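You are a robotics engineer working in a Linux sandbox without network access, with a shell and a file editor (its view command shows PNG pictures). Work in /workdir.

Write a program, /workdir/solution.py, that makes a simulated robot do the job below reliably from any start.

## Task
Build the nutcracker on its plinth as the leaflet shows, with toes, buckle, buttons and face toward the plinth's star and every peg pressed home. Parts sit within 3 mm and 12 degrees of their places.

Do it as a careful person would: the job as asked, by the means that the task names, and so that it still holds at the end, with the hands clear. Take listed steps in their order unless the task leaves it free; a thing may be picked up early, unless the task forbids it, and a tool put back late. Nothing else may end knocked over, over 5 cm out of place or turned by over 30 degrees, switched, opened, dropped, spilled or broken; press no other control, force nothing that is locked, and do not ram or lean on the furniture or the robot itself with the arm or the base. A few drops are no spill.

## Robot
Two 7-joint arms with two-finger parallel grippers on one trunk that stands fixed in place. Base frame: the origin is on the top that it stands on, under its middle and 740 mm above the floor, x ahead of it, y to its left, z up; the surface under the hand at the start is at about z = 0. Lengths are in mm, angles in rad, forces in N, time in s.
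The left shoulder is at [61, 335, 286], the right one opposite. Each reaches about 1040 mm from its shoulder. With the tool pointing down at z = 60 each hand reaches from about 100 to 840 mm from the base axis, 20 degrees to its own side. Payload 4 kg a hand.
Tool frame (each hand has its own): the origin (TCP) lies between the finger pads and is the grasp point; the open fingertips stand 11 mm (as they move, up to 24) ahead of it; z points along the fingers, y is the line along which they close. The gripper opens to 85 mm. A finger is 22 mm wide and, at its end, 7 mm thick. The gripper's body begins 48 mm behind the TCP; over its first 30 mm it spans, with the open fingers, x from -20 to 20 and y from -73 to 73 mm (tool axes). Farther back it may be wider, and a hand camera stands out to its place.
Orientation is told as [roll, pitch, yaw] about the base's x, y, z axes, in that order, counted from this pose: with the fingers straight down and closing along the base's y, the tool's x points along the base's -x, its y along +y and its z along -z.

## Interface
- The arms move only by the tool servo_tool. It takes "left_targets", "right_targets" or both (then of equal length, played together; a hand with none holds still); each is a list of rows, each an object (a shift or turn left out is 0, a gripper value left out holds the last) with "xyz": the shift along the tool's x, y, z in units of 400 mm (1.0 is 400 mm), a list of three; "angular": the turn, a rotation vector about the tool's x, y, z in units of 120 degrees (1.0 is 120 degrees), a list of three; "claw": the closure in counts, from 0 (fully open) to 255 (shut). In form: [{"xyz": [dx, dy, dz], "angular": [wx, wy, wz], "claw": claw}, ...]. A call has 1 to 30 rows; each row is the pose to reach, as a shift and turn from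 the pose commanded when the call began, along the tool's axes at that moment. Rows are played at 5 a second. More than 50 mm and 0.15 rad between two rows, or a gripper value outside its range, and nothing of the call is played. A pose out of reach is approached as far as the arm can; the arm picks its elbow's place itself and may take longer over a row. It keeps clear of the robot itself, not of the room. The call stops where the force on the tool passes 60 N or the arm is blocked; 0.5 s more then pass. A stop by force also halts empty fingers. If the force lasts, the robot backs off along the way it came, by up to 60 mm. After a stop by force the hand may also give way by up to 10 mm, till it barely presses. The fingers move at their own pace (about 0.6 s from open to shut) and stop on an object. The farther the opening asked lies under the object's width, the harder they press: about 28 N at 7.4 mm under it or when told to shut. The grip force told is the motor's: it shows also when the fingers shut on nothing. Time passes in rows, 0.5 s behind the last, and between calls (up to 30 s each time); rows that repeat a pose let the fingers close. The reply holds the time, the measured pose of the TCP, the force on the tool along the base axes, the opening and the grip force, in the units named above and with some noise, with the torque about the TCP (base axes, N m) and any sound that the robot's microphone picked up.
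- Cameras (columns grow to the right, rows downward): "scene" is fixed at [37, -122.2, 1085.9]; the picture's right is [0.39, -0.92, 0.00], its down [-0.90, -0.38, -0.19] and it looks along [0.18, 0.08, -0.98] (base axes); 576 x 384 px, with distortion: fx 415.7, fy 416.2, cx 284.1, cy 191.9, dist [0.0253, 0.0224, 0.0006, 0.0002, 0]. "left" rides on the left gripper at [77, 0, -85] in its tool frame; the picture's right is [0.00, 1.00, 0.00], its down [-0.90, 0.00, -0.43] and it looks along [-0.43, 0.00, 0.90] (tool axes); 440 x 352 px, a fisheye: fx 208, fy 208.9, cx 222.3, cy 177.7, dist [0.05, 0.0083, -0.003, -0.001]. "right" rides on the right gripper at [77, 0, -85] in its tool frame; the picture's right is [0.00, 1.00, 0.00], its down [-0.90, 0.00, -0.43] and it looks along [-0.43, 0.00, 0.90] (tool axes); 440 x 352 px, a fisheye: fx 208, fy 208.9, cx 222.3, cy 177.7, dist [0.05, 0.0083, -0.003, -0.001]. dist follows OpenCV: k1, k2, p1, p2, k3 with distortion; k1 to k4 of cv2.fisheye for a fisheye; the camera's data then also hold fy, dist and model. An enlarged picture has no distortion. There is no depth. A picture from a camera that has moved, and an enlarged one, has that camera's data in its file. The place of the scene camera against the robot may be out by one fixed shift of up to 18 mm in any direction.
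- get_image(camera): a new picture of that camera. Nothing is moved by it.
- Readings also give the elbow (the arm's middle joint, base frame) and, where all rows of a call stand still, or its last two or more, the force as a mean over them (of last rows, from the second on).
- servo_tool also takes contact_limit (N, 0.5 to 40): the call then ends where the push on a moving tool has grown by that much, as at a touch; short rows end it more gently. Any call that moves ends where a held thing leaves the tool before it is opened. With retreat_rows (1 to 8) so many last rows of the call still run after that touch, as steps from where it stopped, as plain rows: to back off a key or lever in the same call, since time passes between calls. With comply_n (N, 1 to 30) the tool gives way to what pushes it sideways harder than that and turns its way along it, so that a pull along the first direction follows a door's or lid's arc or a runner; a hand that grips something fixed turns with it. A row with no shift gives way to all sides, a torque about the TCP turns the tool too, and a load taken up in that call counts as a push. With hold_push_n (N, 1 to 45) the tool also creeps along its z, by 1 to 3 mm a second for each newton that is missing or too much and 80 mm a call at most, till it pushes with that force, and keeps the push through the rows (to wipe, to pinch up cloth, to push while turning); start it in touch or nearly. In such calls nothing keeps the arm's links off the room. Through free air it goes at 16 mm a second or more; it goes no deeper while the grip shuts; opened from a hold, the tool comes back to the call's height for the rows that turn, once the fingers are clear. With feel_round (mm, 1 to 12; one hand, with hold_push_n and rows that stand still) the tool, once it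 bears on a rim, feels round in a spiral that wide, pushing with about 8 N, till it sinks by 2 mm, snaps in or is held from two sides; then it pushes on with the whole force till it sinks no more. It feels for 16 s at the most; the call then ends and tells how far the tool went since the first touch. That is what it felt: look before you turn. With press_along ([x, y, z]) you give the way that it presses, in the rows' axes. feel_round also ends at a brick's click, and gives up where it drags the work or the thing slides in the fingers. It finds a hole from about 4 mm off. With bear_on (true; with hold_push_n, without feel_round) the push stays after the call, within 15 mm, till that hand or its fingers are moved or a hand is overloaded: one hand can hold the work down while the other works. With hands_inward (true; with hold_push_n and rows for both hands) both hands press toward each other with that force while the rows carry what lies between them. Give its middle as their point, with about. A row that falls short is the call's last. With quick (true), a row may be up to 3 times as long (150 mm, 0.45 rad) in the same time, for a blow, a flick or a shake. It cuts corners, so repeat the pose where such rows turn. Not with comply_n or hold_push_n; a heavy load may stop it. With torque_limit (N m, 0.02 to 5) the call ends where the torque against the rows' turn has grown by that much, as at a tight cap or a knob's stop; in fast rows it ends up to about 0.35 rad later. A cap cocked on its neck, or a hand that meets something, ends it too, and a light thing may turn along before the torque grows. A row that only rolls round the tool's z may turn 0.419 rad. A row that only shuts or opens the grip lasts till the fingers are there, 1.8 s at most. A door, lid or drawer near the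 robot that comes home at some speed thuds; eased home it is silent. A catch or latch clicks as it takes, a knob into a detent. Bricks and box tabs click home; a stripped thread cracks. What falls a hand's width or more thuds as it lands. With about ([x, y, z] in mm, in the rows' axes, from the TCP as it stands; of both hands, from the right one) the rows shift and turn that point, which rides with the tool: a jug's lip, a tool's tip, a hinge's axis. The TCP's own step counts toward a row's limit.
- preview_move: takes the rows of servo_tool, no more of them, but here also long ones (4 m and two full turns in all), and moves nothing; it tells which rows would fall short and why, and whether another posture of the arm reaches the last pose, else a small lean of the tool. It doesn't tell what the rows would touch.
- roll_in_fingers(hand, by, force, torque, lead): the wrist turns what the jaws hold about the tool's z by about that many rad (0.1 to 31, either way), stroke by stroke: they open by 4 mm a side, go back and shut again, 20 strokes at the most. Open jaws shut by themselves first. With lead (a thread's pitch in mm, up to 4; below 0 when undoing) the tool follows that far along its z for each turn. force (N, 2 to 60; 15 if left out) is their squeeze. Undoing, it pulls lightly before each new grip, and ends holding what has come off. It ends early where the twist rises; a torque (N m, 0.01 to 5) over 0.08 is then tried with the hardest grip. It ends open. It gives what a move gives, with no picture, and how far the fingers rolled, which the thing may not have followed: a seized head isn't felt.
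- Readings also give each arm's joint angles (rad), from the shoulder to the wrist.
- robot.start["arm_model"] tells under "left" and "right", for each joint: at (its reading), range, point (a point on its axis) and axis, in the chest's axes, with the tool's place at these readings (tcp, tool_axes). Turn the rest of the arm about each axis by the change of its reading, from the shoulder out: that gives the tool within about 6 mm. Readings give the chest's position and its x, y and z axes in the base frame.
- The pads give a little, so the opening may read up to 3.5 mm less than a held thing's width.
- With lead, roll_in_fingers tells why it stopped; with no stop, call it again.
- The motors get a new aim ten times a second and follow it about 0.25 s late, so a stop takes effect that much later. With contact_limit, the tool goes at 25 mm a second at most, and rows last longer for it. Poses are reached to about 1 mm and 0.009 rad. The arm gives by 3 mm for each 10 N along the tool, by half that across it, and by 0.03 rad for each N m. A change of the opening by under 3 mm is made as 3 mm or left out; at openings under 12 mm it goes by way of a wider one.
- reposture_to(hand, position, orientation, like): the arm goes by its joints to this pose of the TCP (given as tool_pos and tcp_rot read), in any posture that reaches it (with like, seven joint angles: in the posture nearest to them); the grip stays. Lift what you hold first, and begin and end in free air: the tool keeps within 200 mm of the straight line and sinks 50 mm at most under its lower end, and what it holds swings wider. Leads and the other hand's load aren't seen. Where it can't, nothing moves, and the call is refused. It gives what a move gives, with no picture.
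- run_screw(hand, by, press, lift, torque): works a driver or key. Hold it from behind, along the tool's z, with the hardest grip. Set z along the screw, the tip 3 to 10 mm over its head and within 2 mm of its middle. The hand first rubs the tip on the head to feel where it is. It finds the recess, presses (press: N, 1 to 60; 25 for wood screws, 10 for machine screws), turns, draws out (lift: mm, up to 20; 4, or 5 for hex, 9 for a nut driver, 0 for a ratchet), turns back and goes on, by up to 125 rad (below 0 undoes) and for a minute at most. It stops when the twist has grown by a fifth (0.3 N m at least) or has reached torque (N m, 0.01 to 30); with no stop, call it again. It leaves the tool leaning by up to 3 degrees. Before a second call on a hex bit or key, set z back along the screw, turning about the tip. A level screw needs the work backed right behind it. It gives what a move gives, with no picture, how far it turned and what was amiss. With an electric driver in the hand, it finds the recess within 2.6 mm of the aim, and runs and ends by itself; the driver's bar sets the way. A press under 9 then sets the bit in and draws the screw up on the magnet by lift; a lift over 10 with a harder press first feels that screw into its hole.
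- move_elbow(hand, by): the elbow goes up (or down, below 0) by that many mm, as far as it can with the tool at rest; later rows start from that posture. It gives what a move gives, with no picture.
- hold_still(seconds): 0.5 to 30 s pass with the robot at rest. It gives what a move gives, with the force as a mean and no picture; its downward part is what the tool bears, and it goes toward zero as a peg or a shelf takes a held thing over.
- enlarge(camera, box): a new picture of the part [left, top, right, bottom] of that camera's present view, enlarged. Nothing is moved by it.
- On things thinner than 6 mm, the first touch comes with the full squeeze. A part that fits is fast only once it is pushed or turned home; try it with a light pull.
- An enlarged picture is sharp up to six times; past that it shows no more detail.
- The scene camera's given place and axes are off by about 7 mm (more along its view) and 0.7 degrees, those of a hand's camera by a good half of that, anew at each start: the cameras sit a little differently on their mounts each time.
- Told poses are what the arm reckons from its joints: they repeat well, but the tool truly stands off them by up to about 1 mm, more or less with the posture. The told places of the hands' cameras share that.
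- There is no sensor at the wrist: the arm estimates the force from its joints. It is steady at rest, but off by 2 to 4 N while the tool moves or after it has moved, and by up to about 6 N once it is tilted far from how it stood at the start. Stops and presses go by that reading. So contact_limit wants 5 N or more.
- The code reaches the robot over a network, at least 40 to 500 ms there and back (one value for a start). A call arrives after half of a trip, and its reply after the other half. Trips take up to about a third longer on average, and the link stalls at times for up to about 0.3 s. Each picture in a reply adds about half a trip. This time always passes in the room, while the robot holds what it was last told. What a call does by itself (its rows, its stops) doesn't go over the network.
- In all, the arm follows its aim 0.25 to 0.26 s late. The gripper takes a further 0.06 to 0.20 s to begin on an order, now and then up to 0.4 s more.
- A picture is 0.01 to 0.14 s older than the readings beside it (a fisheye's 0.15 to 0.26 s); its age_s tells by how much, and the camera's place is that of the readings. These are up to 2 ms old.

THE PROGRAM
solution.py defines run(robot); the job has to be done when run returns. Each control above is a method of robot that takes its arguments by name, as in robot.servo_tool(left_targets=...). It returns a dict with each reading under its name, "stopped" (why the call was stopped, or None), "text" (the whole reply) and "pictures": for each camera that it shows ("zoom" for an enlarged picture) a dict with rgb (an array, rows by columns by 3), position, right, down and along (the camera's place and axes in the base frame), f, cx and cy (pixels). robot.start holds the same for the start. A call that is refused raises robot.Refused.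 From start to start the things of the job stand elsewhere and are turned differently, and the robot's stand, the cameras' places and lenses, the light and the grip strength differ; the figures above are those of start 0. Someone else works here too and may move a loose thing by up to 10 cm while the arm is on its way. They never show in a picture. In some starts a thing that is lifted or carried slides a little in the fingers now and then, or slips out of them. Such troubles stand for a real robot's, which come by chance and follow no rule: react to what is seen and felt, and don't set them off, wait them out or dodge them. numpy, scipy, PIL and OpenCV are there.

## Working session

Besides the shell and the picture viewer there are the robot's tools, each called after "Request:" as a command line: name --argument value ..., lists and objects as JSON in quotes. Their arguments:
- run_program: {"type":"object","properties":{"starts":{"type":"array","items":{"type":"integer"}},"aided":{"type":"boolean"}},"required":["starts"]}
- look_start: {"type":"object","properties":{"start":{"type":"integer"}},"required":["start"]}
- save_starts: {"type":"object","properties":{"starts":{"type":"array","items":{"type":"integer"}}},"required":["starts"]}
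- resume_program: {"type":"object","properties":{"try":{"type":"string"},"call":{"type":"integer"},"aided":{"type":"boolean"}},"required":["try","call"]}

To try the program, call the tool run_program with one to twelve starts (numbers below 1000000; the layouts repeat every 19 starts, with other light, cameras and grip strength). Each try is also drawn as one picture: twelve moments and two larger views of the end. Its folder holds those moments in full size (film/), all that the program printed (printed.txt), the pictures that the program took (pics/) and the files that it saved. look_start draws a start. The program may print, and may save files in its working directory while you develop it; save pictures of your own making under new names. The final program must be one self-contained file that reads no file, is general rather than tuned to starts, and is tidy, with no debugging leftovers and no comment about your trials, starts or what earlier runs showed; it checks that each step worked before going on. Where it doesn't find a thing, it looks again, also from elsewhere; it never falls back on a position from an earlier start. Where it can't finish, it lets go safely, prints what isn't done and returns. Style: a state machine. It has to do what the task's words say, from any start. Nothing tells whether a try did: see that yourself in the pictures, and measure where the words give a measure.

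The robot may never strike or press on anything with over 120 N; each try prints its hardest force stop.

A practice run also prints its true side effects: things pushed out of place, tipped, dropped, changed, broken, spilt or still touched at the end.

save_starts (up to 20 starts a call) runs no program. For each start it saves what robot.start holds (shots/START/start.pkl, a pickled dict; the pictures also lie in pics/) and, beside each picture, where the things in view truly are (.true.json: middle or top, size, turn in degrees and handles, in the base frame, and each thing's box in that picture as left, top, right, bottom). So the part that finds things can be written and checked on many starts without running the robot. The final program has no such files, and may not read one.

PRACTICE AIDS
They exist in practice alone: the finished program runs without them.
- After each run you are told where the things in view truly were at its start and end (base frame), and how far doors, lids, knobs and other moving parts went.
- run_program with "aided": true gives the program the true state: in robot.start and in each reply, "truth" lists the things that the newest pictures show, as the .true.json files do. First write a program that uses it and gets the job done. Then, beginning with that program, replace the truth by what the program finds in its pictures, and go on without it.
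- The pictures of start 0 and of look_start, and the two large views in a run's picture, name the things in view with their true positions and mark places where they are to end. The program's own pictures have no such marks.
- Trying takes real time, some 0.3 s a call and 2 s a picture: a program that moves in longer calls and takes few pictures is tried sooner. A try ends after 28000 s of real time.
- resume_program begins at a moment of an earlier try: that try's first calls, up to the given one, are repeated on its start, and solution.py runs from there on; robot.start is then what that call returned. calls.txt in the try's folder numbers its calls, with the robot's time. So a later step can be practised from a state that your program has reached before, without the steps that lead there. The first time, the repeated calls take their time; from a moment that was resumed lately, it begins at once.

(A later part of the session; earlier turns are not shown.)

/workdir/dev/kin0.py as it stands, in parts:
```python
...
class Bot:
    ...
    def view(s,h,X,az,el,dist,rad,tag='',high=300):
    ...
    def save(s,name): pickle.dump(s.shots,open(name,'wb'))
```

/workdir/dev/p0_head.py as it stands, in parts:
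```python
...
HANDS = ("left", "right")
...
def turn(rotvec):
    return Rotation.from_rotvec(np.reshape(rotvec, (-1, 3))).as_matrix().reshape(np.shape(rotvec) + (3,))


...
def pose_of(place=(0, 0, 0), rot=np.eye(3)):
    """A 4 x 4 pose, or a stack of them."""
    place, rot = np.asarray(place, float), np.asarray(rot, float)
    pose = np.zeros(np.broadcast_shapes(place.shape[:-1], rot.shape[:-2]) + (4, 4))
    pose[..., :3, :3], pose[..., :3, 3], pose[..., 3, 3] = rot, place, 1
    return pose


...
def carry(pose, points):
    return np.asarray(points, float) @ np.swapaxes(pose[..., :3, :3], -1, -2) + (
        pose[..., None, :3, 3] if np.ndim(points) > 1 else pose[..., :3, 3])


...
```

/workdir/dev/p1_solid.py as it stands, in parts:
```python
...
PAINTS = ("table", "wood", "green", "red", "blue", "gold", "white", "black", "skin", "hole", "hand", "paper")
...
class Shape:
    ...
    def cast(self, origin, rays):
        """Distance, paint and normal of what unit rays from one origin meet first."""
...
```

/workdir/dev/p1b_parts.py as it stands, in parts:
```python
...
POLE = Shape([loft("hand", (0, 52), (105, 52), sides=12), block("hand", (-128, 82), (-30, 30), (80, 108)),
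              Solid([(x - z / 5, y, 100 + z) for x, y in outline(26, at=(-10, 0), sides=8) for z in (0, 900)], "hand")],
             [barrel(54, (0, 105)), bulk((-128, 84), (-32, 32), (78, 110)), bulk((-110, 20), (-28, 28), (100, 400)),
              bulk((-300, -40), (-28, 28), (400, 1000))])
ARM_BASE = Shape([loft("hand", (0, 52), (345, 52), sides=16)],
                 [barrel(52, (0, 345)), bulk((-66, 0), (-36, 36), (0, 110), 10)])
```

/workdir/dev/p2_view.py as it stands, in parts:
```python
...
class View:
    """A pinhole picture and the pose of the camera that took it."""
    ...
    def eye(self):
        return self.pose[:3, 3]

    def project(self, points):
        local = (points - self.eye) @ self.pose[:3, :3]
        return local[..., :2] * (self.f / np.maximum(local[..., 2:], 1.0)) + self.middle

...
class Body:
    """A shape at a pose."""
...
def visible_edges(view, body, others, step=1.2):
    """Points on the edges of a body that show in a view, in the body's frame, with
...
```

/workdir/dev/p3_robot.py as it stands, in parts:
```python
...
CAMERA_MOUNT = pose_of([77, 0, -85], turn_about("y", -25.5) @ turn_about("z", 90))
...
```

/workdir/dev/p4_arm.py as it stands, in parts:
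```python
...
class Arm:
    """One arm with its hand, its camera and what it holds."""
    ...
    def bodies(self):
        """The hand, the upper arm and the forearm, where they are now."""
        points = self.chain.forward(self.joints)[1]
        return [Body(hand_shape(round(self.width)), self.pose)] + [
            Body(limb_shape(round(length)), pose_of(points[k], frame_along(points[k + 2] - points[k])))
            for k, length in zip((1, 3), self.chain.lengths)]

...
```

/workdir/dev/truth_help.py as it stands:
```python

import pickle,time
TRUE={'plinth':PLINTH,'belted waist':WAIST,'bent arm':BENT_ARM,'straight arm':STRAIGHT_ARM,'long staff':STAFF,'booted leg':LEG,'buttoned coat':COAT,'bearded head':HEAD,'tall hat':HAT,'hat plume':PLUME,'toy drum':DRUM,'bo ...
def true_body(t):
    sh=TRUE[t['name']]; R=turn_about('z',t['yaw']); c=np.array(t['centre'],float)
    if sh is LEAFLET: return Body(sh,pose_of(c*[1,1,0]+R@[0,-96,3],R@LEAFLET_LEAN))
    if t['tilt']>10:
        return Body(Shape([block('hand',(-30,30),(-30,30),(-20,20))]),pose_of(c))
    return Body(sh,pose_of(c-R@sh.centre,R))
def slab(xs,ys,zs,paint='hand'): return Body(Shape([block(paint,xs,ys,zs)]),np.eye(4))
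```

Request:
run_program --starts '[4,6,9,8]' --aided true

```text
start 4: the program ran to its end; ended at 273 s after 161 calls; force stops 0; side effects: none; picture: runs/011_start4/film.png
truly, at the start (base frame, mm): plinth middle [386.0, 37.0, 12.0], turned 68.0 degrees; belted waist middle [366.0, 357.0, 28.0], turned 127.0 degrees; bent arm middle [422.0, -141.0, 54.0], turned -90.0 degrees; straight arm middle [435.0, -209.0, 49.0], turned -90.0 degrees; long staff middle [435.0, -315.0, 96.0], turned -90.0 degrees; booted leg middle [172.0, 188.0, 10.0], turned -143.0 degrees; booted leg middle [212.0, 322.0, 10.0], turned -97.0 degrees; buttoned coat middle [506.0, 210.0, 27.0], turned 86.0 degrees; bearded head middle [346.0, 537.0, 17.0], turned 2.0 degrees; tall hat middle [235.0, -112.0, 20.0], turned -92.0 degrees; hat plume middle [315.0, -290.0, 24.0], turned -90.0 degrees; toy drum middle [127.0, -246.0, 18.0], turned -31.0 degrees; nutcracker leaflet middle [625.0, 65.0, 133.0], turned -90.0 degrees; body board middle [375.0, 350.0, 8.0], turned -90.0 degrees; head board middle [375.0, -220.0, 37.0], turned -90.0 degrees
truly, at the end (base frame, mm): plinth middle [386.0, 37.0, 12.0], turned 68.0 degrees; belted waist middle [366.0, 357.0, 28.0], turned 127.0 degrees; bent arm middle [422.0, -141.0, 54.0], turned -90.0 degrees; straight arm middle [435.0, -209.0, 49.0], turned -90.0 degrees; long staff middle [435.0, -315.0, 96.0], turned -90.0 degrees; booted leg middle [172.0, 188.0, 10.0], turned -143.0 degrees; booted leg middle [212.0, 322.0, 10.0], turned -97.0 degrees; buttoned coat middle [506.0, 210.0, 27.0], turned 86.0 degrees; bearded head middle [346.0, 537.0, 17.0], turned 2.0 degrees; tall hat middle [235.0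, -112.0, 20.0], turned -92.0 degrees; hat plume middle [315.0, -290.0, 24.0], turned -90.0 degrees; toy drum middle [127.0, -246.0, 18.0], turned -31.0 degrees; body board middle [375.0, 350.0, 8.0], turned -90.0 degrees
04] 3.5
left [172.0, 188.0, 10.0] t 98.4 dq [ 0.  0. -0.  0.  0. -0. -0.] 1.0
left [212.0, 322.0, 10.0] t 104.3 dq [-0.02 -0.   -0.03  0.    0.01 -0.   -0.01] 4.4
left [212.0, 322.0, 10.0] t 116.5 dq [ 0.01 -0.    0.02  0.   -0.01 -0.    0.01] 7.1
left [506.0, 210.0, 27.0] t 122.6 dq [ 0.    0.    0.01 -0.01 -0.01  0.    0.01] 3.5
left [506.0, 210.0, 27.0] t 126.9 dq [-0.    0.   -0.01 -0.    0.    0.   -0.  ] 2.2
left [346.0, 537.0, 17.0] t 141.9 dq [-0.03  0.   -0.04 -0.    0.02  0.01 -0.02] 9.0
left [346.0, 537.0, 17.0] t 145.2 dq [-0.    0.   -0.   -0.   -0.    0.    0.01] 1.3
left [330, 400, 0] t 151.1 dq [0.   0.   0.01 0.   0.   0.   0.  ] 3.0
right [470, -420, 0] t 152.9 dq [ 0.    0.    0.   -0.    0.    0.   -0.01] 1.3
right [470, -110, 0] t 157.3 dq [-0.04 -0.   -0.04  0.    0.   -0.01 -0.  ] 2.2
right [160, -130, 0] t 160.2 dq [-0.03 -0.   -0.03  0.   -0.    0.    0.  ] 1.2
right [160, -480, 0] t 166.6 dq [ 0.07 -0.    0.05  0.    0.01 -0.   -0.02] 3.5
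right [386.0, 37.0, 12.0] t 174.1 dq [ 0.02  0.    0.03 -0.   -0.02  0.01  0.01] 4.2
right [386.0, 37.0, 12.0] t 178.1 dq [ 0.02  0.    0.03 -0.   -0.02  0.01  0.01] 1.7
right [386.0, 37.0, 12.0] t 191.9 dq [ 0.    0.    0.01 -0.   -0.01  0.    0.01] 8.1
right [386.0, 37.0, 12.0] t 196.4 dq [ 0. -0.  0.  0. -0. -0.  0.] 2.2
right [386.0, 37.0, 12.0] t 200.2 dq [ 0.    0.    0.01 -0.   -0.01  0.    0.  ] 1.9
right [422.0, -141.0, 54.0] t 206.4 dq [ 0.03 -0.    0.04  0.01 -0.02 -0.    0.02] 3.9
right [422.0, -141.0, 54.0] t 216.3 dq [-0.02  0.   -0.03 -0.    0.01  0.01 -0.01] 5.7
right [435.0, -209.0, 49.0] t 223.0 dq [ 0.02  0.    0.03 -0.   -0.01  0.01  0.02] 3.6
right [435.0, -209.0, 49.0] t 226.3 dq [-0. -0. -0.  0. -0. -0.  0.] 1.4
right [435.0, -315.0, 96.0] t 230.1 dq [ 0.04 -0.    0.04  0.   -0.   -0.    0.  ] 1.9
right [435.0, -315.0, 96.0] t 232.2 dq [ 0.04 -0.    0.04  0.   -0.   -0.    0.  ] 0.7
right [235.0, -112.0, 20.0] t 235.4 dq [ 0.01  0.    0.01 -0.   -0.    0.01  0.  ] 1.4
right [235.0, -112.0, 20.0] t 242.7 dq [-0.02  0.   -0.02 -0.    0.01  0.   -0.02] 3.7
right [315.0, -290.0, 24.0] t 248.3 dq [ 0.02  0.    0.02  0.   -0.01  0.    0.01] 3.0
right [315.0, -290.0, 24.0] t 252.4 dq [ 0.   -0.   -0.01  0.    0.01  0.   -0.01] 2.0
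right [127.0, -246.0, 18.0] t 260.5 dq [ 0.03 -0.    0.04  0.   -0.02  0.    0.02] 4.4
right [127.0, -246.0, 18.0] t 263.2 dq [-0.02  0.   -0.03 -0.    0.01 -0.   -0.02] 1.0
right [330, -400, 0] t 272.9 dq [ 0.09 -0.    0.05 -0.    0.01 -0.02 -0.04] 5.2

start 6: the program ran to its end; ended at 331 s after 166 calls; force stops 0; side effects: none; picture: runs/011_start6/film.png
truly, at the start (base frame, mm): plinth middle [328.0, -62.0, 12.0], turned 28.0 degrees; belted waist middle [277.0, 163.0, 28.0], turned -139.0 degrees; bent arm middle [397.0, -290.0, 54.0], turned -89.0 degrees; straight arm middle [411.0, -357.0, 49.0], turned -89.0 degrees; long staff middle [412.0, -463.0, 96.0], turned -89.0 degrees; booted leg middle [216.0, 338.0, 10.0], turned -9.0 degrees; booted leg middle [264.0, 234.0, 46.0], turned -91.0 degrees; buttoned coat middle [377.0, 128.0, 34.0], turned -91.0 degrees; bearded head middle [531.0, 325.0, 25.0], turned -119.0 degrees; tall hat middle [160.0, -322.0, 20.0], turned -168.0 degrees; hat plume middle [188.0, -422.0, 8.0], turned -31.0 degrees; toy drum middle [53.0, -451.0, 18.0], turned -63.0 degrees; nutcracker leaflet middle [575.0, -85.0, 133.0], turned -90.0 degrees; head board middle [351.0, -369.0, 37.0], turned -89.0 degrees; body board middle [329.0, 197.0, 8.0], turned -91.0 degrees
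truly, at the end (base frame, mm): plinth middle [328.0, -62.0, 12.0], turned 28.0 degrees; belted waist middle [277.0, 163.0, 28.0], turned -139.0 degrees; bent arm middle [397.0, -290.0, 54.0], turned -89.0 degrees; straight arm middle [411.0, -357.0, 49.0], turned -89.0 degrees; long staff middle [412.0, -463.0, 96.0], turned -89.0 degrees; booted leg middle [216.0, 338.0, 10.0], turned -9.0 degrees; booted leg middle [264.0, 234.0, 46.0], turned -91.0 degrees; buttoned coat middle [377.0, 128.0, 34.0], turned -91.0 degrees; bearded head middle [531.0, 325.0, 25.0], turned -119.0 degrees; tall hat middle [160.0, -322.0, 20.0], turned -168.0 degrees; hat plume middle [188.0, -422.0, 8.0], turned -31.0 degrees; toy drum middle [53.0, -451.0, 18.0], turned -63.0 degrees; head board middle [351.0, -369.0, 37.0], turned -89.0 degrees; body board middle [329.0, 197.0, 8.0], turned -91.0 degrees
  -0.02 -0.    0.03] 4.3
left [216.0, 338.0, 10.0] t 116.8 dq [ 0.01 -0.    0.01  0.   -0.   -0.    0.  ] 11.9
left [264.0, 234.0, 46.0] t 120.8 dq [-0.01  0.   -0.01 -0.01  0.01  0.   -0.01] 1.7
left [264.0, 234.0, 46.0] t 125.3 dq [-0. -0. -0.  0.  0. -0.  0.] 2.0
left [377.0, 128.0, 34.0] t 132.5 dq [ 0.01  0.    0.01 -0.   -0.    0.    0.  ] 3.7
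left [377.0, 128.0, 34.0] t 145.2 dq [ 0.02 -0.    0.02  0.   -0.01 -0.    0.01] 7.3
left [531.0, 325.0, 25.0] t 149.8 dq [-0.02  0.   -0.03 -0.    0.02  0.   -0.01] 1.8
left [531.0, 325.0, 25.0] t 154.0 dq [ 0.04 -0.    0.05  0.   -0.02 -0.02  0.02] 1.8
left [330, 400, 0] t 160.8 dq [-0.   -0.    0.01  0.   -0.   -0.    0.01] 3.4
right [470, -420, 0] t 163.2 dq [-0.01  0.   -0.01  0.    0.01 -0.   -0.  ] 1.7
right [470, -110, 0] t 167.4 dq [ 0.    0.   -0.    0.    0.    0.   -0.01] 1.9
right [160, -130, 0] t 171.1 dq [-0.04  0.   -0.04 -0.    0.    0.   -0.  ] 1.5
right [160, -480, 0] t 179.0 dq [-0.01  0.   -0.   -0.   -0.   -0.    0.  ] 4.1
right [328.0, -62.0, 12.0] t 186.1 dq [ 0.  0.  0. -0.  0.  0. -0.] 3.7
right [328.0, -62.0, 12.0] t 202.3 dq [-0.05  0.   -0.07 -0.    0.03  0.02 -0.03] 9.8
right [328.0, -62.0, 12.0] t 217.1 dq [ 0.02 -0.    0.02  0.   -0.01 -0.    0.01] 9.3
right [328.0, -62.0, 12.0] t 225.4 dq [-0.03 -0.   -0.03  0.    0.01 -0.   -0.01] 4.4
right [328.0, -62.0, 12.0] t 229.9 dq [-0.01 -0.   -0.02  0.    0.01 -0.01 -0.01] 2.0
right [397.0, -290.0, 54.0] t 234.8 dq [-0.  0. -0. -0.  0.  0. -0.] 2.4
right [397.0, -290.0, 54.0] t 245.6 dq [ 0.01 -0.    0.    0.    0.01 -0.   -0.01] 6.4
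right [411.0, -357.0, 49.0] t 264.9 dq [ 0.09 -0.01  0.1   0.01 -0.02 -0.    0.03] 11.6
right [411.0, -357.0, 49.0] t 269.6 dq [ 0.03  0.    0.04  0.   -0.02  0.    0.02] 2.0
right [412.0, -463.0, 96.0] t 273.9 dq [-0.01 -0.   -0.01  0.   -0.   -0.    0.01] 1.8
right [412.0, -463.0, 96.0] t 279.0 dq [ 0.    0.    0.   -0.    0.    0.   -0.01] 2.5
right [160.0, -322.0, 20.0] t 290.3 dq [-0.05  0.   -0.06  0.    0.02 -0.   -0.03] 6.0
right [160.0, -322.0, 20.0] t 294.6 dq [-0.04  0.   -0.05  0.    0.02 -0.   -0.03] 1.9
right [188.0, -422.0, 8.0] t 301.9 dq [-0.  0. -0. -0.  0.  0. -0.] 3.9
right [188.0, -422.0, 8.0] t 304.6 dq [-0.  0. -0. -0.  0.  0. -0.] 0.8
right [53.0, -451.0, 18.0] t 319.6 dq [ 0.05 -0.    0.07  0.   -0.02  0.    0.04] 8.2
right [53.0, -451.0, 18.0] t 323.9 dq [ 0.01 -0.    0.01 -0.   -0.   -0.    0.01] 1.8
right [330, -400, 0] t 330.9 dq [-0.03 -0.   -0.02  0.   -0.   -0.    0.01] 3.6

start 9: the program ran to its end; ended at 225 s after 148 calls; force stops 0; side effects: none; picture: runs/011_start9/film.png
truly, at the start (base frame, mm): plinth middle [402.0, -2.0, 12.0], turned 178.0 degrees; belted waist middle [297.0, 411.0, 28.0], turned 126.0 degrees; bent arm middle [438.0, -164.0, 54.0], turned -90.0 degrees; straight arm middle [452.0, -231.0, 49.0], turned -90.0 degrees; long staff middle [453.0, -337.0, 96.0], turned -90.0 degrees; booted leg middle [217.0, 220.0, 10.0], turned 162.0 degrees; booted leg middle [205.0, 299.0, 12.0], turned -89.0 degrees; buttoned coat middle [446.0, 158.0, 20.0], turned 161.0 degrees; bearded head middle [479.0, 534.0, 17.0], turned 75.0 degrees; tall hat middle [229.0, -104.0, 20.0], turned 109.0 degrees; hat plume middle [232.0, -307.0, 8.0], turned -35.0 degrees; toy drum middle [185.0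, -223.0, 18.0], turned 65.0 degrees; nutcracker leaflet middle [632.0, 79.0, 133.0], turned -90.0 degrees; body board middle [385.0, 350.0, 8.0], turned -90.0 degrees; head board middle [392.0, -242.0, 37.0], turned -90.0 degrees
truly, at the end (base frame, mm): plinth middle [402.0, -2.0, 12.0], turned 178.0 degrees; belted waist middle [297.0, 411.0, 28.0], turned 126.0 degrees; bent arm middle [438.0, -164.0, 54.0], turned -90.0 degrees; straight arm middle [452.0, -231.0, 49.0], turned -90.0 degrees; long staff middle [453.0, -337.0, 96.0], turned -90.0 degrees; booted leg middle [217.0, 220.0, 10.0], turned 162.0 degrees; booted leg middle [205.0, 299.0, 12.0], turned -89.0 degrees; buttoned coat middle [446.0, 158.0, 20.0], turned 161.0 degrees; bearded head middle [479.0, 534.0, 17.0], turned 75.0 degrees; tall hat middle [229.0, -104.0, 20.0], turned 109.0 degrees; hat plume middle [232.0, -307.0, 8.0], turned -35.0 degrees; toy drum middle [185.0, -223.0, 18.0], turned 65.0 degrees; body board middle [385.0, 350.0, 8.0], turned -90.0 degrees
 10.0] t 79.5 dq [ 0.02 -0.    0.02  0.   -0.01  0.    0.01] 1.0
left [205.0, 299.0, 12.0] t 83.3 dq [-0.02 -0.   -0.03 -0.    0.01 -0.   -0.01] 1.8
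left [205.0, 299.0, 12.0] t 85.3 dq [-0.02 -0.   -0.03 -0.    0.01 -0.   -0.01] 0.6
left [446.0, 158.0, 20.0] t 89.2 dq [-0.03  0.   -0.04 -0.    0.03  0.   -0.03] 2.0
left [446.0, 158.0, 20.0] t 91.2 dq [-0.03  0.   -0.04 -0.    0.03  0.   -0.03] 0.7
left [479.0, 534.0, 17.0] t 95.5 dq [ 0.    0.    0.   -0.   -0.    0.    0.01] 2.2
left [479.0, 534.0, 17.0] t 99.2 dq [-0.01  0.   -0.02 -0.    0.02  0.   -0.01] 2.8
left [330, 400, 0] t 105.6 dq [ 0.    0.   -0.   -0.    0.    0.   -0.01] 3.7
right [470, -420, 0] t 107.3 dq [-0.05  0.   -0.06 -0.01  0.01 -0.   -0.01] 1.3
right [470, -110, 0] t 112.5 dq [-0.1   0.   -0.11 -0.    0.01 -0.   -0.01] 3.0
right [160, -130, 0] t 115.3 dq [-0.01 -0.   -0.01  0.   -0.   -0.    0.  ] 1.2
right [160, -480, 0] t 121.7 dq [ 0.07 -0.    0.06  0.    0.01 -0.   -0.02] 3.5
right [402.0, -2.0, 12.0] t 128.9 dq [ 0.  0. -0. -0.  0.  0. -0.] 4.0
right [402.0, -2.0, 12.0] t 134.8 dq [-0.01  0.   -0.01 -0.    0.01  0.   -0.01] 3.0
right [402.0, -2.0, 12.0] t 149.6 dq [ 0.01  0.    0.01 -0.01 -0.01  0.01  0.01] 8.4
right [402.0, -2.0, 12.0] t 155.5 dq [ 0.01 -0.    0.02 -0.   -0.01 -0.    0.01] 3.1
right [402.0, -2.0, 12.0] t 158.5 dq [-0.01 -0.   -0.02  0.    0.01 -0.   -0.  ] 1.2
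right [438.0, -164.0, 54.0] t 161.5 dq [ 0.01 -0.    0.03  0.01 -0.01 -0.01  0.01] 1.3
right [438.0, -164.0, 54.0] t 164.7 dq [ 0.01 -0.    0.03  0.   -0.02 -0.01  0.01] 1.4
right [452.0, -231.0, 49.0] t 170.5 dq [ 0.03 -0.    0.04  0.   -0.02  0.    0.02] 3.2
right [452.0, -231.0, 49.0] t 174.8 dq [-0.02 -0.   -0.02 -0.    0.01  0.   -0.01] 2.0
right [453.0, -337.0, 96.0] t 179.8 dq [-0.03  0.   -0.03 -0.    0.    0.   -0.  ] 2.8
right [453.0, -337.0, 96.0] t 185.4 dq [ 0.14 -0.    0.15  0.   -0.    0.    0.  ] 3.0
right [229.0, -104.0, 20.0] t 196.9 dq [-0.04  0.   -0.05 -0.    0.02  0.01 -0.02] 7.1
right [229.0, -104.0, 20.0] t 201.2 dq [-0.05  0.   -0.06 -0.    0.02  0.01 -0.03] 2.1
right [232.0, -307.0, 8.0] t 207.8 dq [-0.02  0.   -0.02 -0.    0.01  0.   -0.01] 3.7
right [232.0, -307.0, 8.0] t 210.4 dq [-0.03 -0.   -0.04 -0.    0.01 -0.   -0.02] 1.1
right [185.0, -223.0, 18.0] t 214.1 dq [-0.03  0.   -0.04 -0.    0.01  0.   -0.02] 1.7
right [185.0, -223.0, 18.0] t 218.4 dq [-0.01 -0.   -0.02  0.    0.01 -0.   -0.01] 2.0
right [330, -400, 0] t 224.6 dq [ 0.09 -0.    0.05 -0.    0.01 -0.02 -0.03] 3.2

start 8: the program ran to its end; ended at 283 s after 162 calls; force stops 0; side effects: none; picture: runs/011_start8/film.png
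truly, at the start (base frame, mm): plinth middle [310.0, -78.0, 12.0], turned -29.0 degrees; belted waist middle [200.0, 216.0, 23.0], turned 57.0 degrees; bent arm middle [372.0, -241.0, 54.0], turned -90.0 degrees; straight arm middle [385.0, -308.0, 49.0], turned -90.0 degrees; long staff middle [386.0, -415.0, 96.0], turned -90.0 degrees; booted leg middle [197.0, 332.0, 10.0], turned 12.0 degrees; booted leg middle [259.0, 285.0, 46.0], turned -90.0 degrees; buttoned coat middle [375.0, 181.0, 34.0], turned -90.0 degrees; bearded head middle [375.0, 330.0, 30.0], turned -90.0 degrees; tall hat middle [142.0, -211.0, 20.0], turned -62.0 degrees; hat plume middle [198.0, -343.0, 7.0], turned 62.0 degrees; toy drum middle [182.0, -417.0, 15.0], turned -87.0 degrees; nutcracker leaflet middle [575.0, 12.0, 133.0], turned -92.0 degrees; head board middle [325.0, -320.0, 37.0], turned -90.0 degrees; body board middle [325.0, 250.0, 8.0], turned -90.0 degrees
truly, at the end (base frame, mm): plinth middle [310.0, -78.0, 12.0], turned -29.0 degrees; belted waist middle [200.0, 216.0, 23.0], turned 57.0 degrees; bent arm middle [372.0, -241.0, 54.0], turned -90.0 degrees; straight arm middle [385.0, -308.0, 49.0], turned -90.0 degrees; long staff middle [386.0, -415.0, 96.0], turned -90.0 degrees; booted leg middle [197.0, 332.0, 10.0], turned 12.0 degrees; booted leg middle [259.0, 285.0, 46.0], turned -90.0 degrees; buttoned coat middle [375.0, 181.0, 34.0], turned -90.0 degrees; bearded head middle [375.0, 330.0, 30.0], turned -90.0 degrees; tall hat middle [142.0, -211.0, 20.0], turned -62.0 degrees; hat plume middle [198.0, -343.0, 7.0], turned 62.0 degrees; toy drum middle [182.0, -417.0, 15.0], turned -87.0 degrees; head board middle [325.0, -320.0, 37.0], turned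 -90.0 degrees; body board middle [325.0, 250.0, 8.0], turned -90.0 degrees
.0, 10.0] t 93.5 dq [-0.02  0.   -0.03 -0.    0.01 -0.   -0.01] 9.2
left [259.0, 285.0, 46.0] t 97.1 dq [-0.03  0.   -0.04 -0.    0.01  0.   -0.02] 1.9
left [259.0, 285.0, 46.0] t 100.4 dq [-0.01 -0.   -0.01  0.    0.    0.   -0.  ] 1.5
left [375.0, 181.0, 34.0] t 104.1 dq [ 0.02 -0.    0.03 -0.   -0.01 -0.    0.01] 1.7
left [375.0, 181.0, 34.0] t 106.2 dq [ 0.02 -0.    0.02 -0.   -0.01 -0.    0.01] 0.7
left [375.0, 330.0, 30.0] t 117.6 dq [ 0.02 -0.    0.03 -0.   -0.01 -0.    0.01] 6.8
left [375.0, 330.0, 30.0] t 122.0 dq [ 0.05 -0.    0.05  0.   -0.01  0.    0.01] 2.1
left [330, 400, 0] t 126.4 dq [ 0.03 -0.    0.02  0.    0.    0.   -0.01] 2.2
right [470, -420, 0] t 128.1 dq [ 0.08  0.    0.09  0.   -0.01 -0.    0.01] 1.2
right [470, -110, 0] t 132.5 dq [-0.03  0.   -0.03 -0.    0.01  0.   -0.01] 2.2
right [160, -130, 0] t 135.6 dq [-0.06 -0.   -0.05  0.   -0.01 -0.    0.01] 1.3
right [160, -480, 0] t 142.0 dq [ 0.01  0.    0.01 -0.   -0.    0.    0.  ] 3.2
right [310.0, -78.0, 12.0] t 148.3 dq [ 0.01  0.    0.02 -0.   -0.   -0.    0.  ] 3.3
right [310.0, -78.0, 12.0] t 166.2 dq [-0.05  0.   -0.07 -0.    0.03  0.01 -0.03] 10.7
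right [310.0, -78.0, 12.0] t 180.8 dq [ 0.01 -0.    0.01  0.   -0.   -0.    0.  ] 8.8
right [310.0, -78.0, 12.0] t 187.3 dq [-0.01  0.   -0.02 -0.    0.01  0.01 -0.01] 3.4
right [310.0, -78.0, 12.0] t 190.6 dq [ 0.  0.  0. -0.  0.  0. -0.] 1.5
right [372.0, -241.0, 54.0] t 194.7 dq [ 0.01 -0.    0.02  0.   -0.01 -0.01  0.01] 2.2
right [372.0, -241.0, 54.0] t 207.7 dq [-0.    0.    0.   -0.   -0.   -0.    0.01] 8.3
right [385.0, -308.0, 49.0] t 213.5 dq [-0.01  0.01 -0.02 -0.    0.01 -0.   -0.01] 3.5
right [385.0, -308.0, 49.0] t 226.9 dq [ 0.02  0.    0.03  0.   -0.01 -0.    0.01] 7.7
right [386.0, -415.0, 96.0] t 231.1 dq [ 0.05 -0.    0.07  0.   -0.02  0.    0.02] 2.2
right [386.0, -415.0, 96.0] t 235.2 dq [-0.01  0.   -0.01  0.    0.   -0.   -0.  ] 2.0
right [142.0, -211.0, 20.0] t 245.5 dq [-0.04  0.   -0.06 -0.    0.02  0.   -0.03] 5.5
right [142.0, -211.0, 20.0] t 261.0 dq [ 0.03  0.    0.04 -0.   -0.01  0.01  0.02] 8.8
right [198.0, -343.0, 7.0] t 265.2 dq [ 0.02 -0.    0.03  0.   -0.01 -0.    0.02] 2.0
right [198.0, -343.0, 7.0] t 269.7 dq [ 0.  0.  0.  0. -0. -0. -0.] 2.2
right [182.0, -417.0, 15.0] t 275.2 dq [-0.02  0.   -0.03 -0.    0.01 -0.   -0.02] 2.9
right [182.0, -417.0, 15.0] t 278.9 dq [ 0.02  0.    0.02  0.   -0.01 -0.    0.01] 1.8
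right [330, -400, 0] t 282.7 dq [-0.04 -0.   -0.03 -0.   -0.01 -0.    0.01] 1.7
```

```bash
cd /workdir; ls -la --time-style=full-iso runs/011*/shots2.pkl; grep SETBACK runs/011*/printed.txt
```

```text
-rw-r--r-- 1 agent agent 23271027 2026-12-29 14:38:10.455979900 +0000 runs/011_start4/shots2.pkl
-rw-r--r-- 1 agent agent 23271027 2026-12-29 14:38:45.403981374 +0000 runs/011_start6/shots2.pkl
-rw-r--r-- 1 agent agent 23271027 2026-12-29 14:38:16.047980136 +0000 runs/011_start8/shots2.pkl
-rw-r--r-- 1 agent agent 23271027 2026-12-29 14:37:39.799978607 +0000 runs/011_start9/shots2.pkl
```

```bash
cd /workdir/dev; cat > dv.py <<'EOF'
import pickle,time,os,glob,sys
_D=os.path.dirname(os.path.abspath(__file__))
for _f in sorted(glob.glob(_D+'/p[0-9]*.py'))+[_D+'/truth_help.py']: exec(compile(open(_f).read(),_f,'exec'))
from PIL import Image,ImageDraw
np.set_printoptions(precision=2,suppress=True,linewidth=170)
def overlay(view,bodies,scale=1,others=[]):
    im=cv2.resize(view.rgb,None,fx=scale,fy=scale,interpolation=cv2.INTER_CUBIC)
    for b in bodies:
        P=visible_edges(view,b,[o for o in bodies if o is not b]+others,1.0)[0]
        for u in (view.project(carry(b.pose,P))+.5)*scale-.5: cv2.circle(im,(int(u[0]*16),int(u[1]*16)),10,(0,255,255),-1,cv2.LINE_AA,4)
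    return im
def sheet(ims,out='/workdir/v/a.png',cols=4,size=440,labels=None):
    rows=(len(ims)+cols-1)//cols; M=Image.new('RGB',(size*cols,size*rows))
    for k,a in enumerate(ims):
        im=Image.fromarray(a); s=size/max(im.size)
        if s!=1: im=im.resize((int(im.width*s),int(im.height*s)),Image.LANCZOS)
        ImageDraw.Draw(im).text((3,3),str(labels[k] if labels else k),fill=(255,0,255)); M.paste(im,((k%cols)*size,(k//cols)*size))
    M.save(out)
class FakeLink:
    def __init__(s,start): s.robot=type('R',(),dict(start=start))(); s.readings=dict(start)
def load(n):
    """data of exp3 -> (views with .tag/.tool, truth)"""
    D=pickle.load(open(glob.glob(f'{_D}/../runs/01[0-9]_start{n}/shots2.pkl')[-1],'rb'))
    link=FakeLink(pickle.load(open(f'{_D}/../shots/{n%19}/start.pkl','rb'))); A={h:Arm(link,h) for h in HANDS}; V=[]
    for s in D['shots']:
        link.readings.update(s['read']); v=View(s,s['tool']@CAMERA_MOUNT,s['hand'],A['left'].bodies()+A['right'].bodies()); v.tag,v.tool=s['tag'],s['tool']; V.append(v)
    return V,D['truth']
EOF
cat > t.py <<'EOF'
exec(open('dv.py').read())
ims=[]
for n in (2,4,6):
    V,T=load(n); ims+=[v.rgb for v in V if v.tag=='survey']
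sheet(ims,cols=8,size=240)
EOF
python3 t.py
```

```text
(no output)
```

View /workdir/v/a.png

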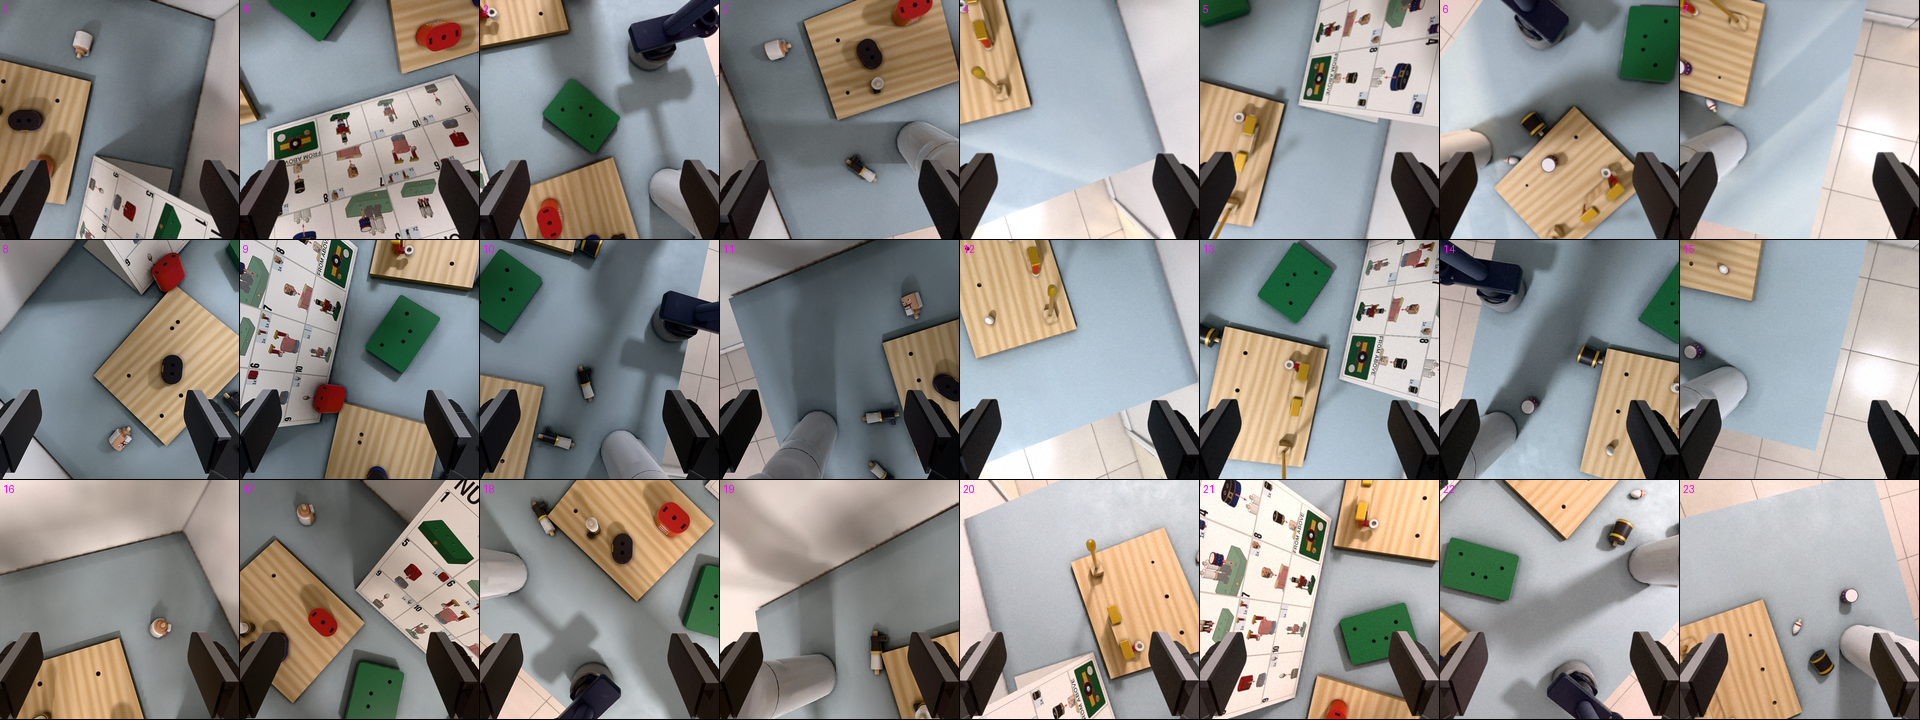

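```bash
cd /workdir/dev; cat > lab0.py <<'EOF'
exec(open('dv.py').read())
out=[]; mounts={}
TABLE=slab((-50,900),(-700,700),(-30,0),'table')
for n in (2,4,6,8,9):
    V,T=load(n); B=[true_body(t) for t in T]
    for h in HANDS:
        vs=[v for v in V if v.tag=='plinth' and v.hand==h]; P=true_body(T[0]); assert T[0]['name']=='plinth'
        f,cov,m=fit(vs,[P],[[3,3,1,.1,.1,2]],mount_slack=(5,.6),reaches=(12,8,5,3,2,1,.6))
        M=CAMERA_MOUNT@pose_of(m[:3],turn(m[3:])); mounts[n,h]=M
        print(n,h,m[:3],np.degrees(m[3:]),(f[0,:,0]/f[0,:,1]),P.centre-T[0]['centre'])
        for v in V:
            if v.hand==h and v.tag!='plinth': v.pose=v.tool@M
    for k,v in enumerate(V):
        if v.tag=='survey': continue
        own=[b for b,t in zip(B,T) if t['name']==v.tag]; own=min(own,key=lambda b:np.linalg.norm(v.project(b.centre)-220))
        upright=own.shape in TRUE.values()
        if upright: fit([v],[own],[[1,1,1,1,1,2]],reaches=(3,2,1))
        px=np.stack(np.meshgrid(np.arange(1,440,3),np.arange(1,440,3)),-1).reshape(-1,2)
        d,p,nn,o=v.cast([TABLE]+B+v.hiders+[Body(ARM_BASE,pose_of([60,y,0])) for y in(330,-330)]+[Body(POLE,np.eye(4))],px)
        p=p.reshape(147,147).astype(np.uint8); big=np.isin(p,[0,1,2,11])&(o.reshape(147,147)!=B.index(own)+1)
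        def same(k): return (cv2.erode(p,np.ones((k,k)))==cv2.dilate(p,np.ones((k,k))))
        good=np.where(big,same(11),same(3)&((o.reshape(147,147)==B.index(own)+1)&upright)).ravel()&(d<330)
        rgb=cv2.GaussianBlur(v.rgb.astype(np.float32),(0,0),1)[px[:,1],px[:,0]]
        out.append(dict(n=n,k=k,hand=v.hand,tag=v.tag,paint=p.ravel()[good],rgb=rgb[good]))
pickle.dump((out,mounts),open('lab0.pkl','wb'))
EOF
python3 lab0.py; cat > t.py <<'EOF'
exec(open('dv.py').read())
out,_=pickle.load(open('lab0.pkl','rb'))
for n in (2,4,6,8,9):
  for h in HANDS:
    print(n,h,end=' ')
    for k,name in enumerate(PAINTS[:9]):
        m=[np.median(o['rgb'][o['paint']==k],0) for o in out if o['n']==n and o['hand']==h and (o['paint']==k).sum()>30]
        if m: print(name,np.median(m,0).astype(int),end=' ')
    print()
EOF
python3 t.py
```

```text
2 left [-1.96 -1.11  3.35] [ 0.07 -0.29  0.08] [1.   0.89 0.92 0.9  0.85] [0.69 1.43 0.56]
2 right [2.06 3.07 8.13] [-0.15  0.24 -0.16] [0.99 0.97 0.92 0.94 0.83] [0.82 0.69 0.18]
4 left [ 4.59  3.51 -2.08] [ 0.3  -0.2  -0.21] [1.   0.96 0.94 0.87 0.92] [ 0.13 -0.16 -0.08]
4 right [ 2.48 -2.67  2.17] [-0.37  0.27 -0.42] [1.   0.95 0.83 0.93 0.93] [ 0.14  0.61 -0.06]
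6 left [2.23 2.   0.04] [-0.11  0.19  0.03] [1.   0.87 0.97 0.86 0.99] [0.63 0.17 0.37]
6 right [ 1.94  1.38 -1.91] [-0.23 -0.42  0.32] [1.   0.94 0.86 0.94 0.94] [ 0.11  0.34 -0.08]
8 left [ 7.04 -1.61  1.25] [-0.03  0.32  0.16] [1.   0.95 0.98 0.93 0.96] [ 0.49 -0.98 -0.36]
8 right [ 1.67 -2.17  4.26] [-0.02 -0.32 -0.11] [1.   0.88 0.94 0.91 0.96] [ 0.05 -0.55  0.34]
9 left [1.29 1.05 1.59] [-0.2   0.24 -0.2 ] [1.   0.93 0.96 0.97 0.97] [ 0.27  0.07 -0.28]
9 right [-3.06  0.7  -6.46] [ 0.11 -0.05  0.4 ] [1.   0.91 0.84 0.94 0.98] [ 0.68 -0.1   0.12]
2 left table [119 128 135] wood [148 118  82] green [25 70 38] red [156  62  64] blue [17 11 36] white [153 143 137] black [27 16 16] 
2 right table [133 146 155] wood [213 175 131] green [29 88 49] red [129  33  11] blue [45 35 63] gold [173 127  23] white [232 224 226] 
4 left table [100 113 121] wood [152 126  92] green [17 72 42] blue [14 20 55] black [19 17 21] 
4 right table [127 142 151] wood [199 169 131] green [22 87 50] red [135  27  11] blue [ 6 25 51] gold [150 111  21] white [170 165 164] 
6 left table [135 138 136] wood [181 141  97] green [ 44 104  56] red [168  34  26] blue [29 26 60] white [190 173 159] black [37 25 12] 
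6 right table [178 180 184] wood [244 190 139] green [ 49 104  58] red [173  39  12] blue [ 45  69 126] gold [202 142  30] white [248 235 229] 
8 left table [125 141 159] wood [170 145 117] green [ 30 100  64] red [148  19  22] white [128 122 122] black [25 16  4] skin [192 148 130] 
8 right table [162 178 192] wood [234 199 158] green [ 30 102  62] red [128  29  11] gold [177 134  29] white [227 221 222] 
9 left table [107 118 119] wood [162 134  93] green [19 74 37] blue [16 18 39] black [28 24 24] 
9 right table [138 148 153] wood [214 179 134] green [26 89 48] red [136  32  10] blue [18 33 58] gold [174 128  25] white [223 214 209] 
```

```bash
cd /workdir/dev; cat > t.py <<'EOF'
exec(open('dv.py').read())
out,_=pickle.load(open('lab0.pkl','rb'))
def feat(rgb):
    l=np.log(rgb+20.); return np.stack([l[...,0]-l[...,2],l[...,1]-(l[...,0]+l[...,2])/2,l.mean(-1)],-1)
ref={k:np.median(np.concatenate([feat(o['rgb'][o['paint']==k]) for o in out]),0) for k in(0,1)}; print(ref)
ims=[np.full((700,700,3),255,np.uint8) for _ in range(3)]
col=[(0,200,255),(220,170,90),(0,150,0),(255,0,0),(0,0,255),(160,160,0),(255,0,255),(0,0,0),(255,120,120),(90,90,90),(0,0,0),(150,150,150)]
rng=np.random.default_rng(0); offs=[]
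for o in out:
    F=feat(o['rgb']); p=o['paint']; m=p<2
    if m.sum()<200: continue
    off=np.median(F[m]-np.array([ref[0],ref[1]])[p[m]],0); F=F-off; offs.append((o['n'],*off))
    for k in (0,1,2,3,4,5,7,8,9,6):
        G=F[p==k]; G=G[rng.permutation(len(G))[:(25 if k<3 else 120)]]
        for a,b,c in G:
            cv2.circle(ims[0],(int(250+a*220),int(400-b*450)),1,col[k],-1); cv2.circle(ims[1],(int(250+a*220),int(700-(c-2.8)*220)),1,col[k],-1)
            cv2.circle(ims[2],(int(250+a*800),int(350-b*2000)),1,col[k],-1)
offs=np.array(offs)
for n in np.unique(offs[:,0]): print(n,offs[offs[:,0]==n,1:].mean(0),offs[offs[:,0]==n,1:].std(0))
sheet(ims,cols=3,size=620)
EOF
python3 t.py
```

```text
{0: array([-0.11,  0.02,  5.05], dtype=float32), 1: array([0.42, 0.04, 5.15], dtype=float32)}
2.0 [ 0.01 -0.   -0.04] [0.03 0.01 0.15]
4.0 [-0.04  0.   -0.07] [0.01 0.   0.14]
6.0 [ 0.09 -0.01  0.12] [0.02 0.01 0.17]
8.0 [-0.07 -0.01  0.1 ] [0.03 0.01 0.17]
9.0 [ 0.01  0.01 -0.04] [0.01 0.01 0.15]
```

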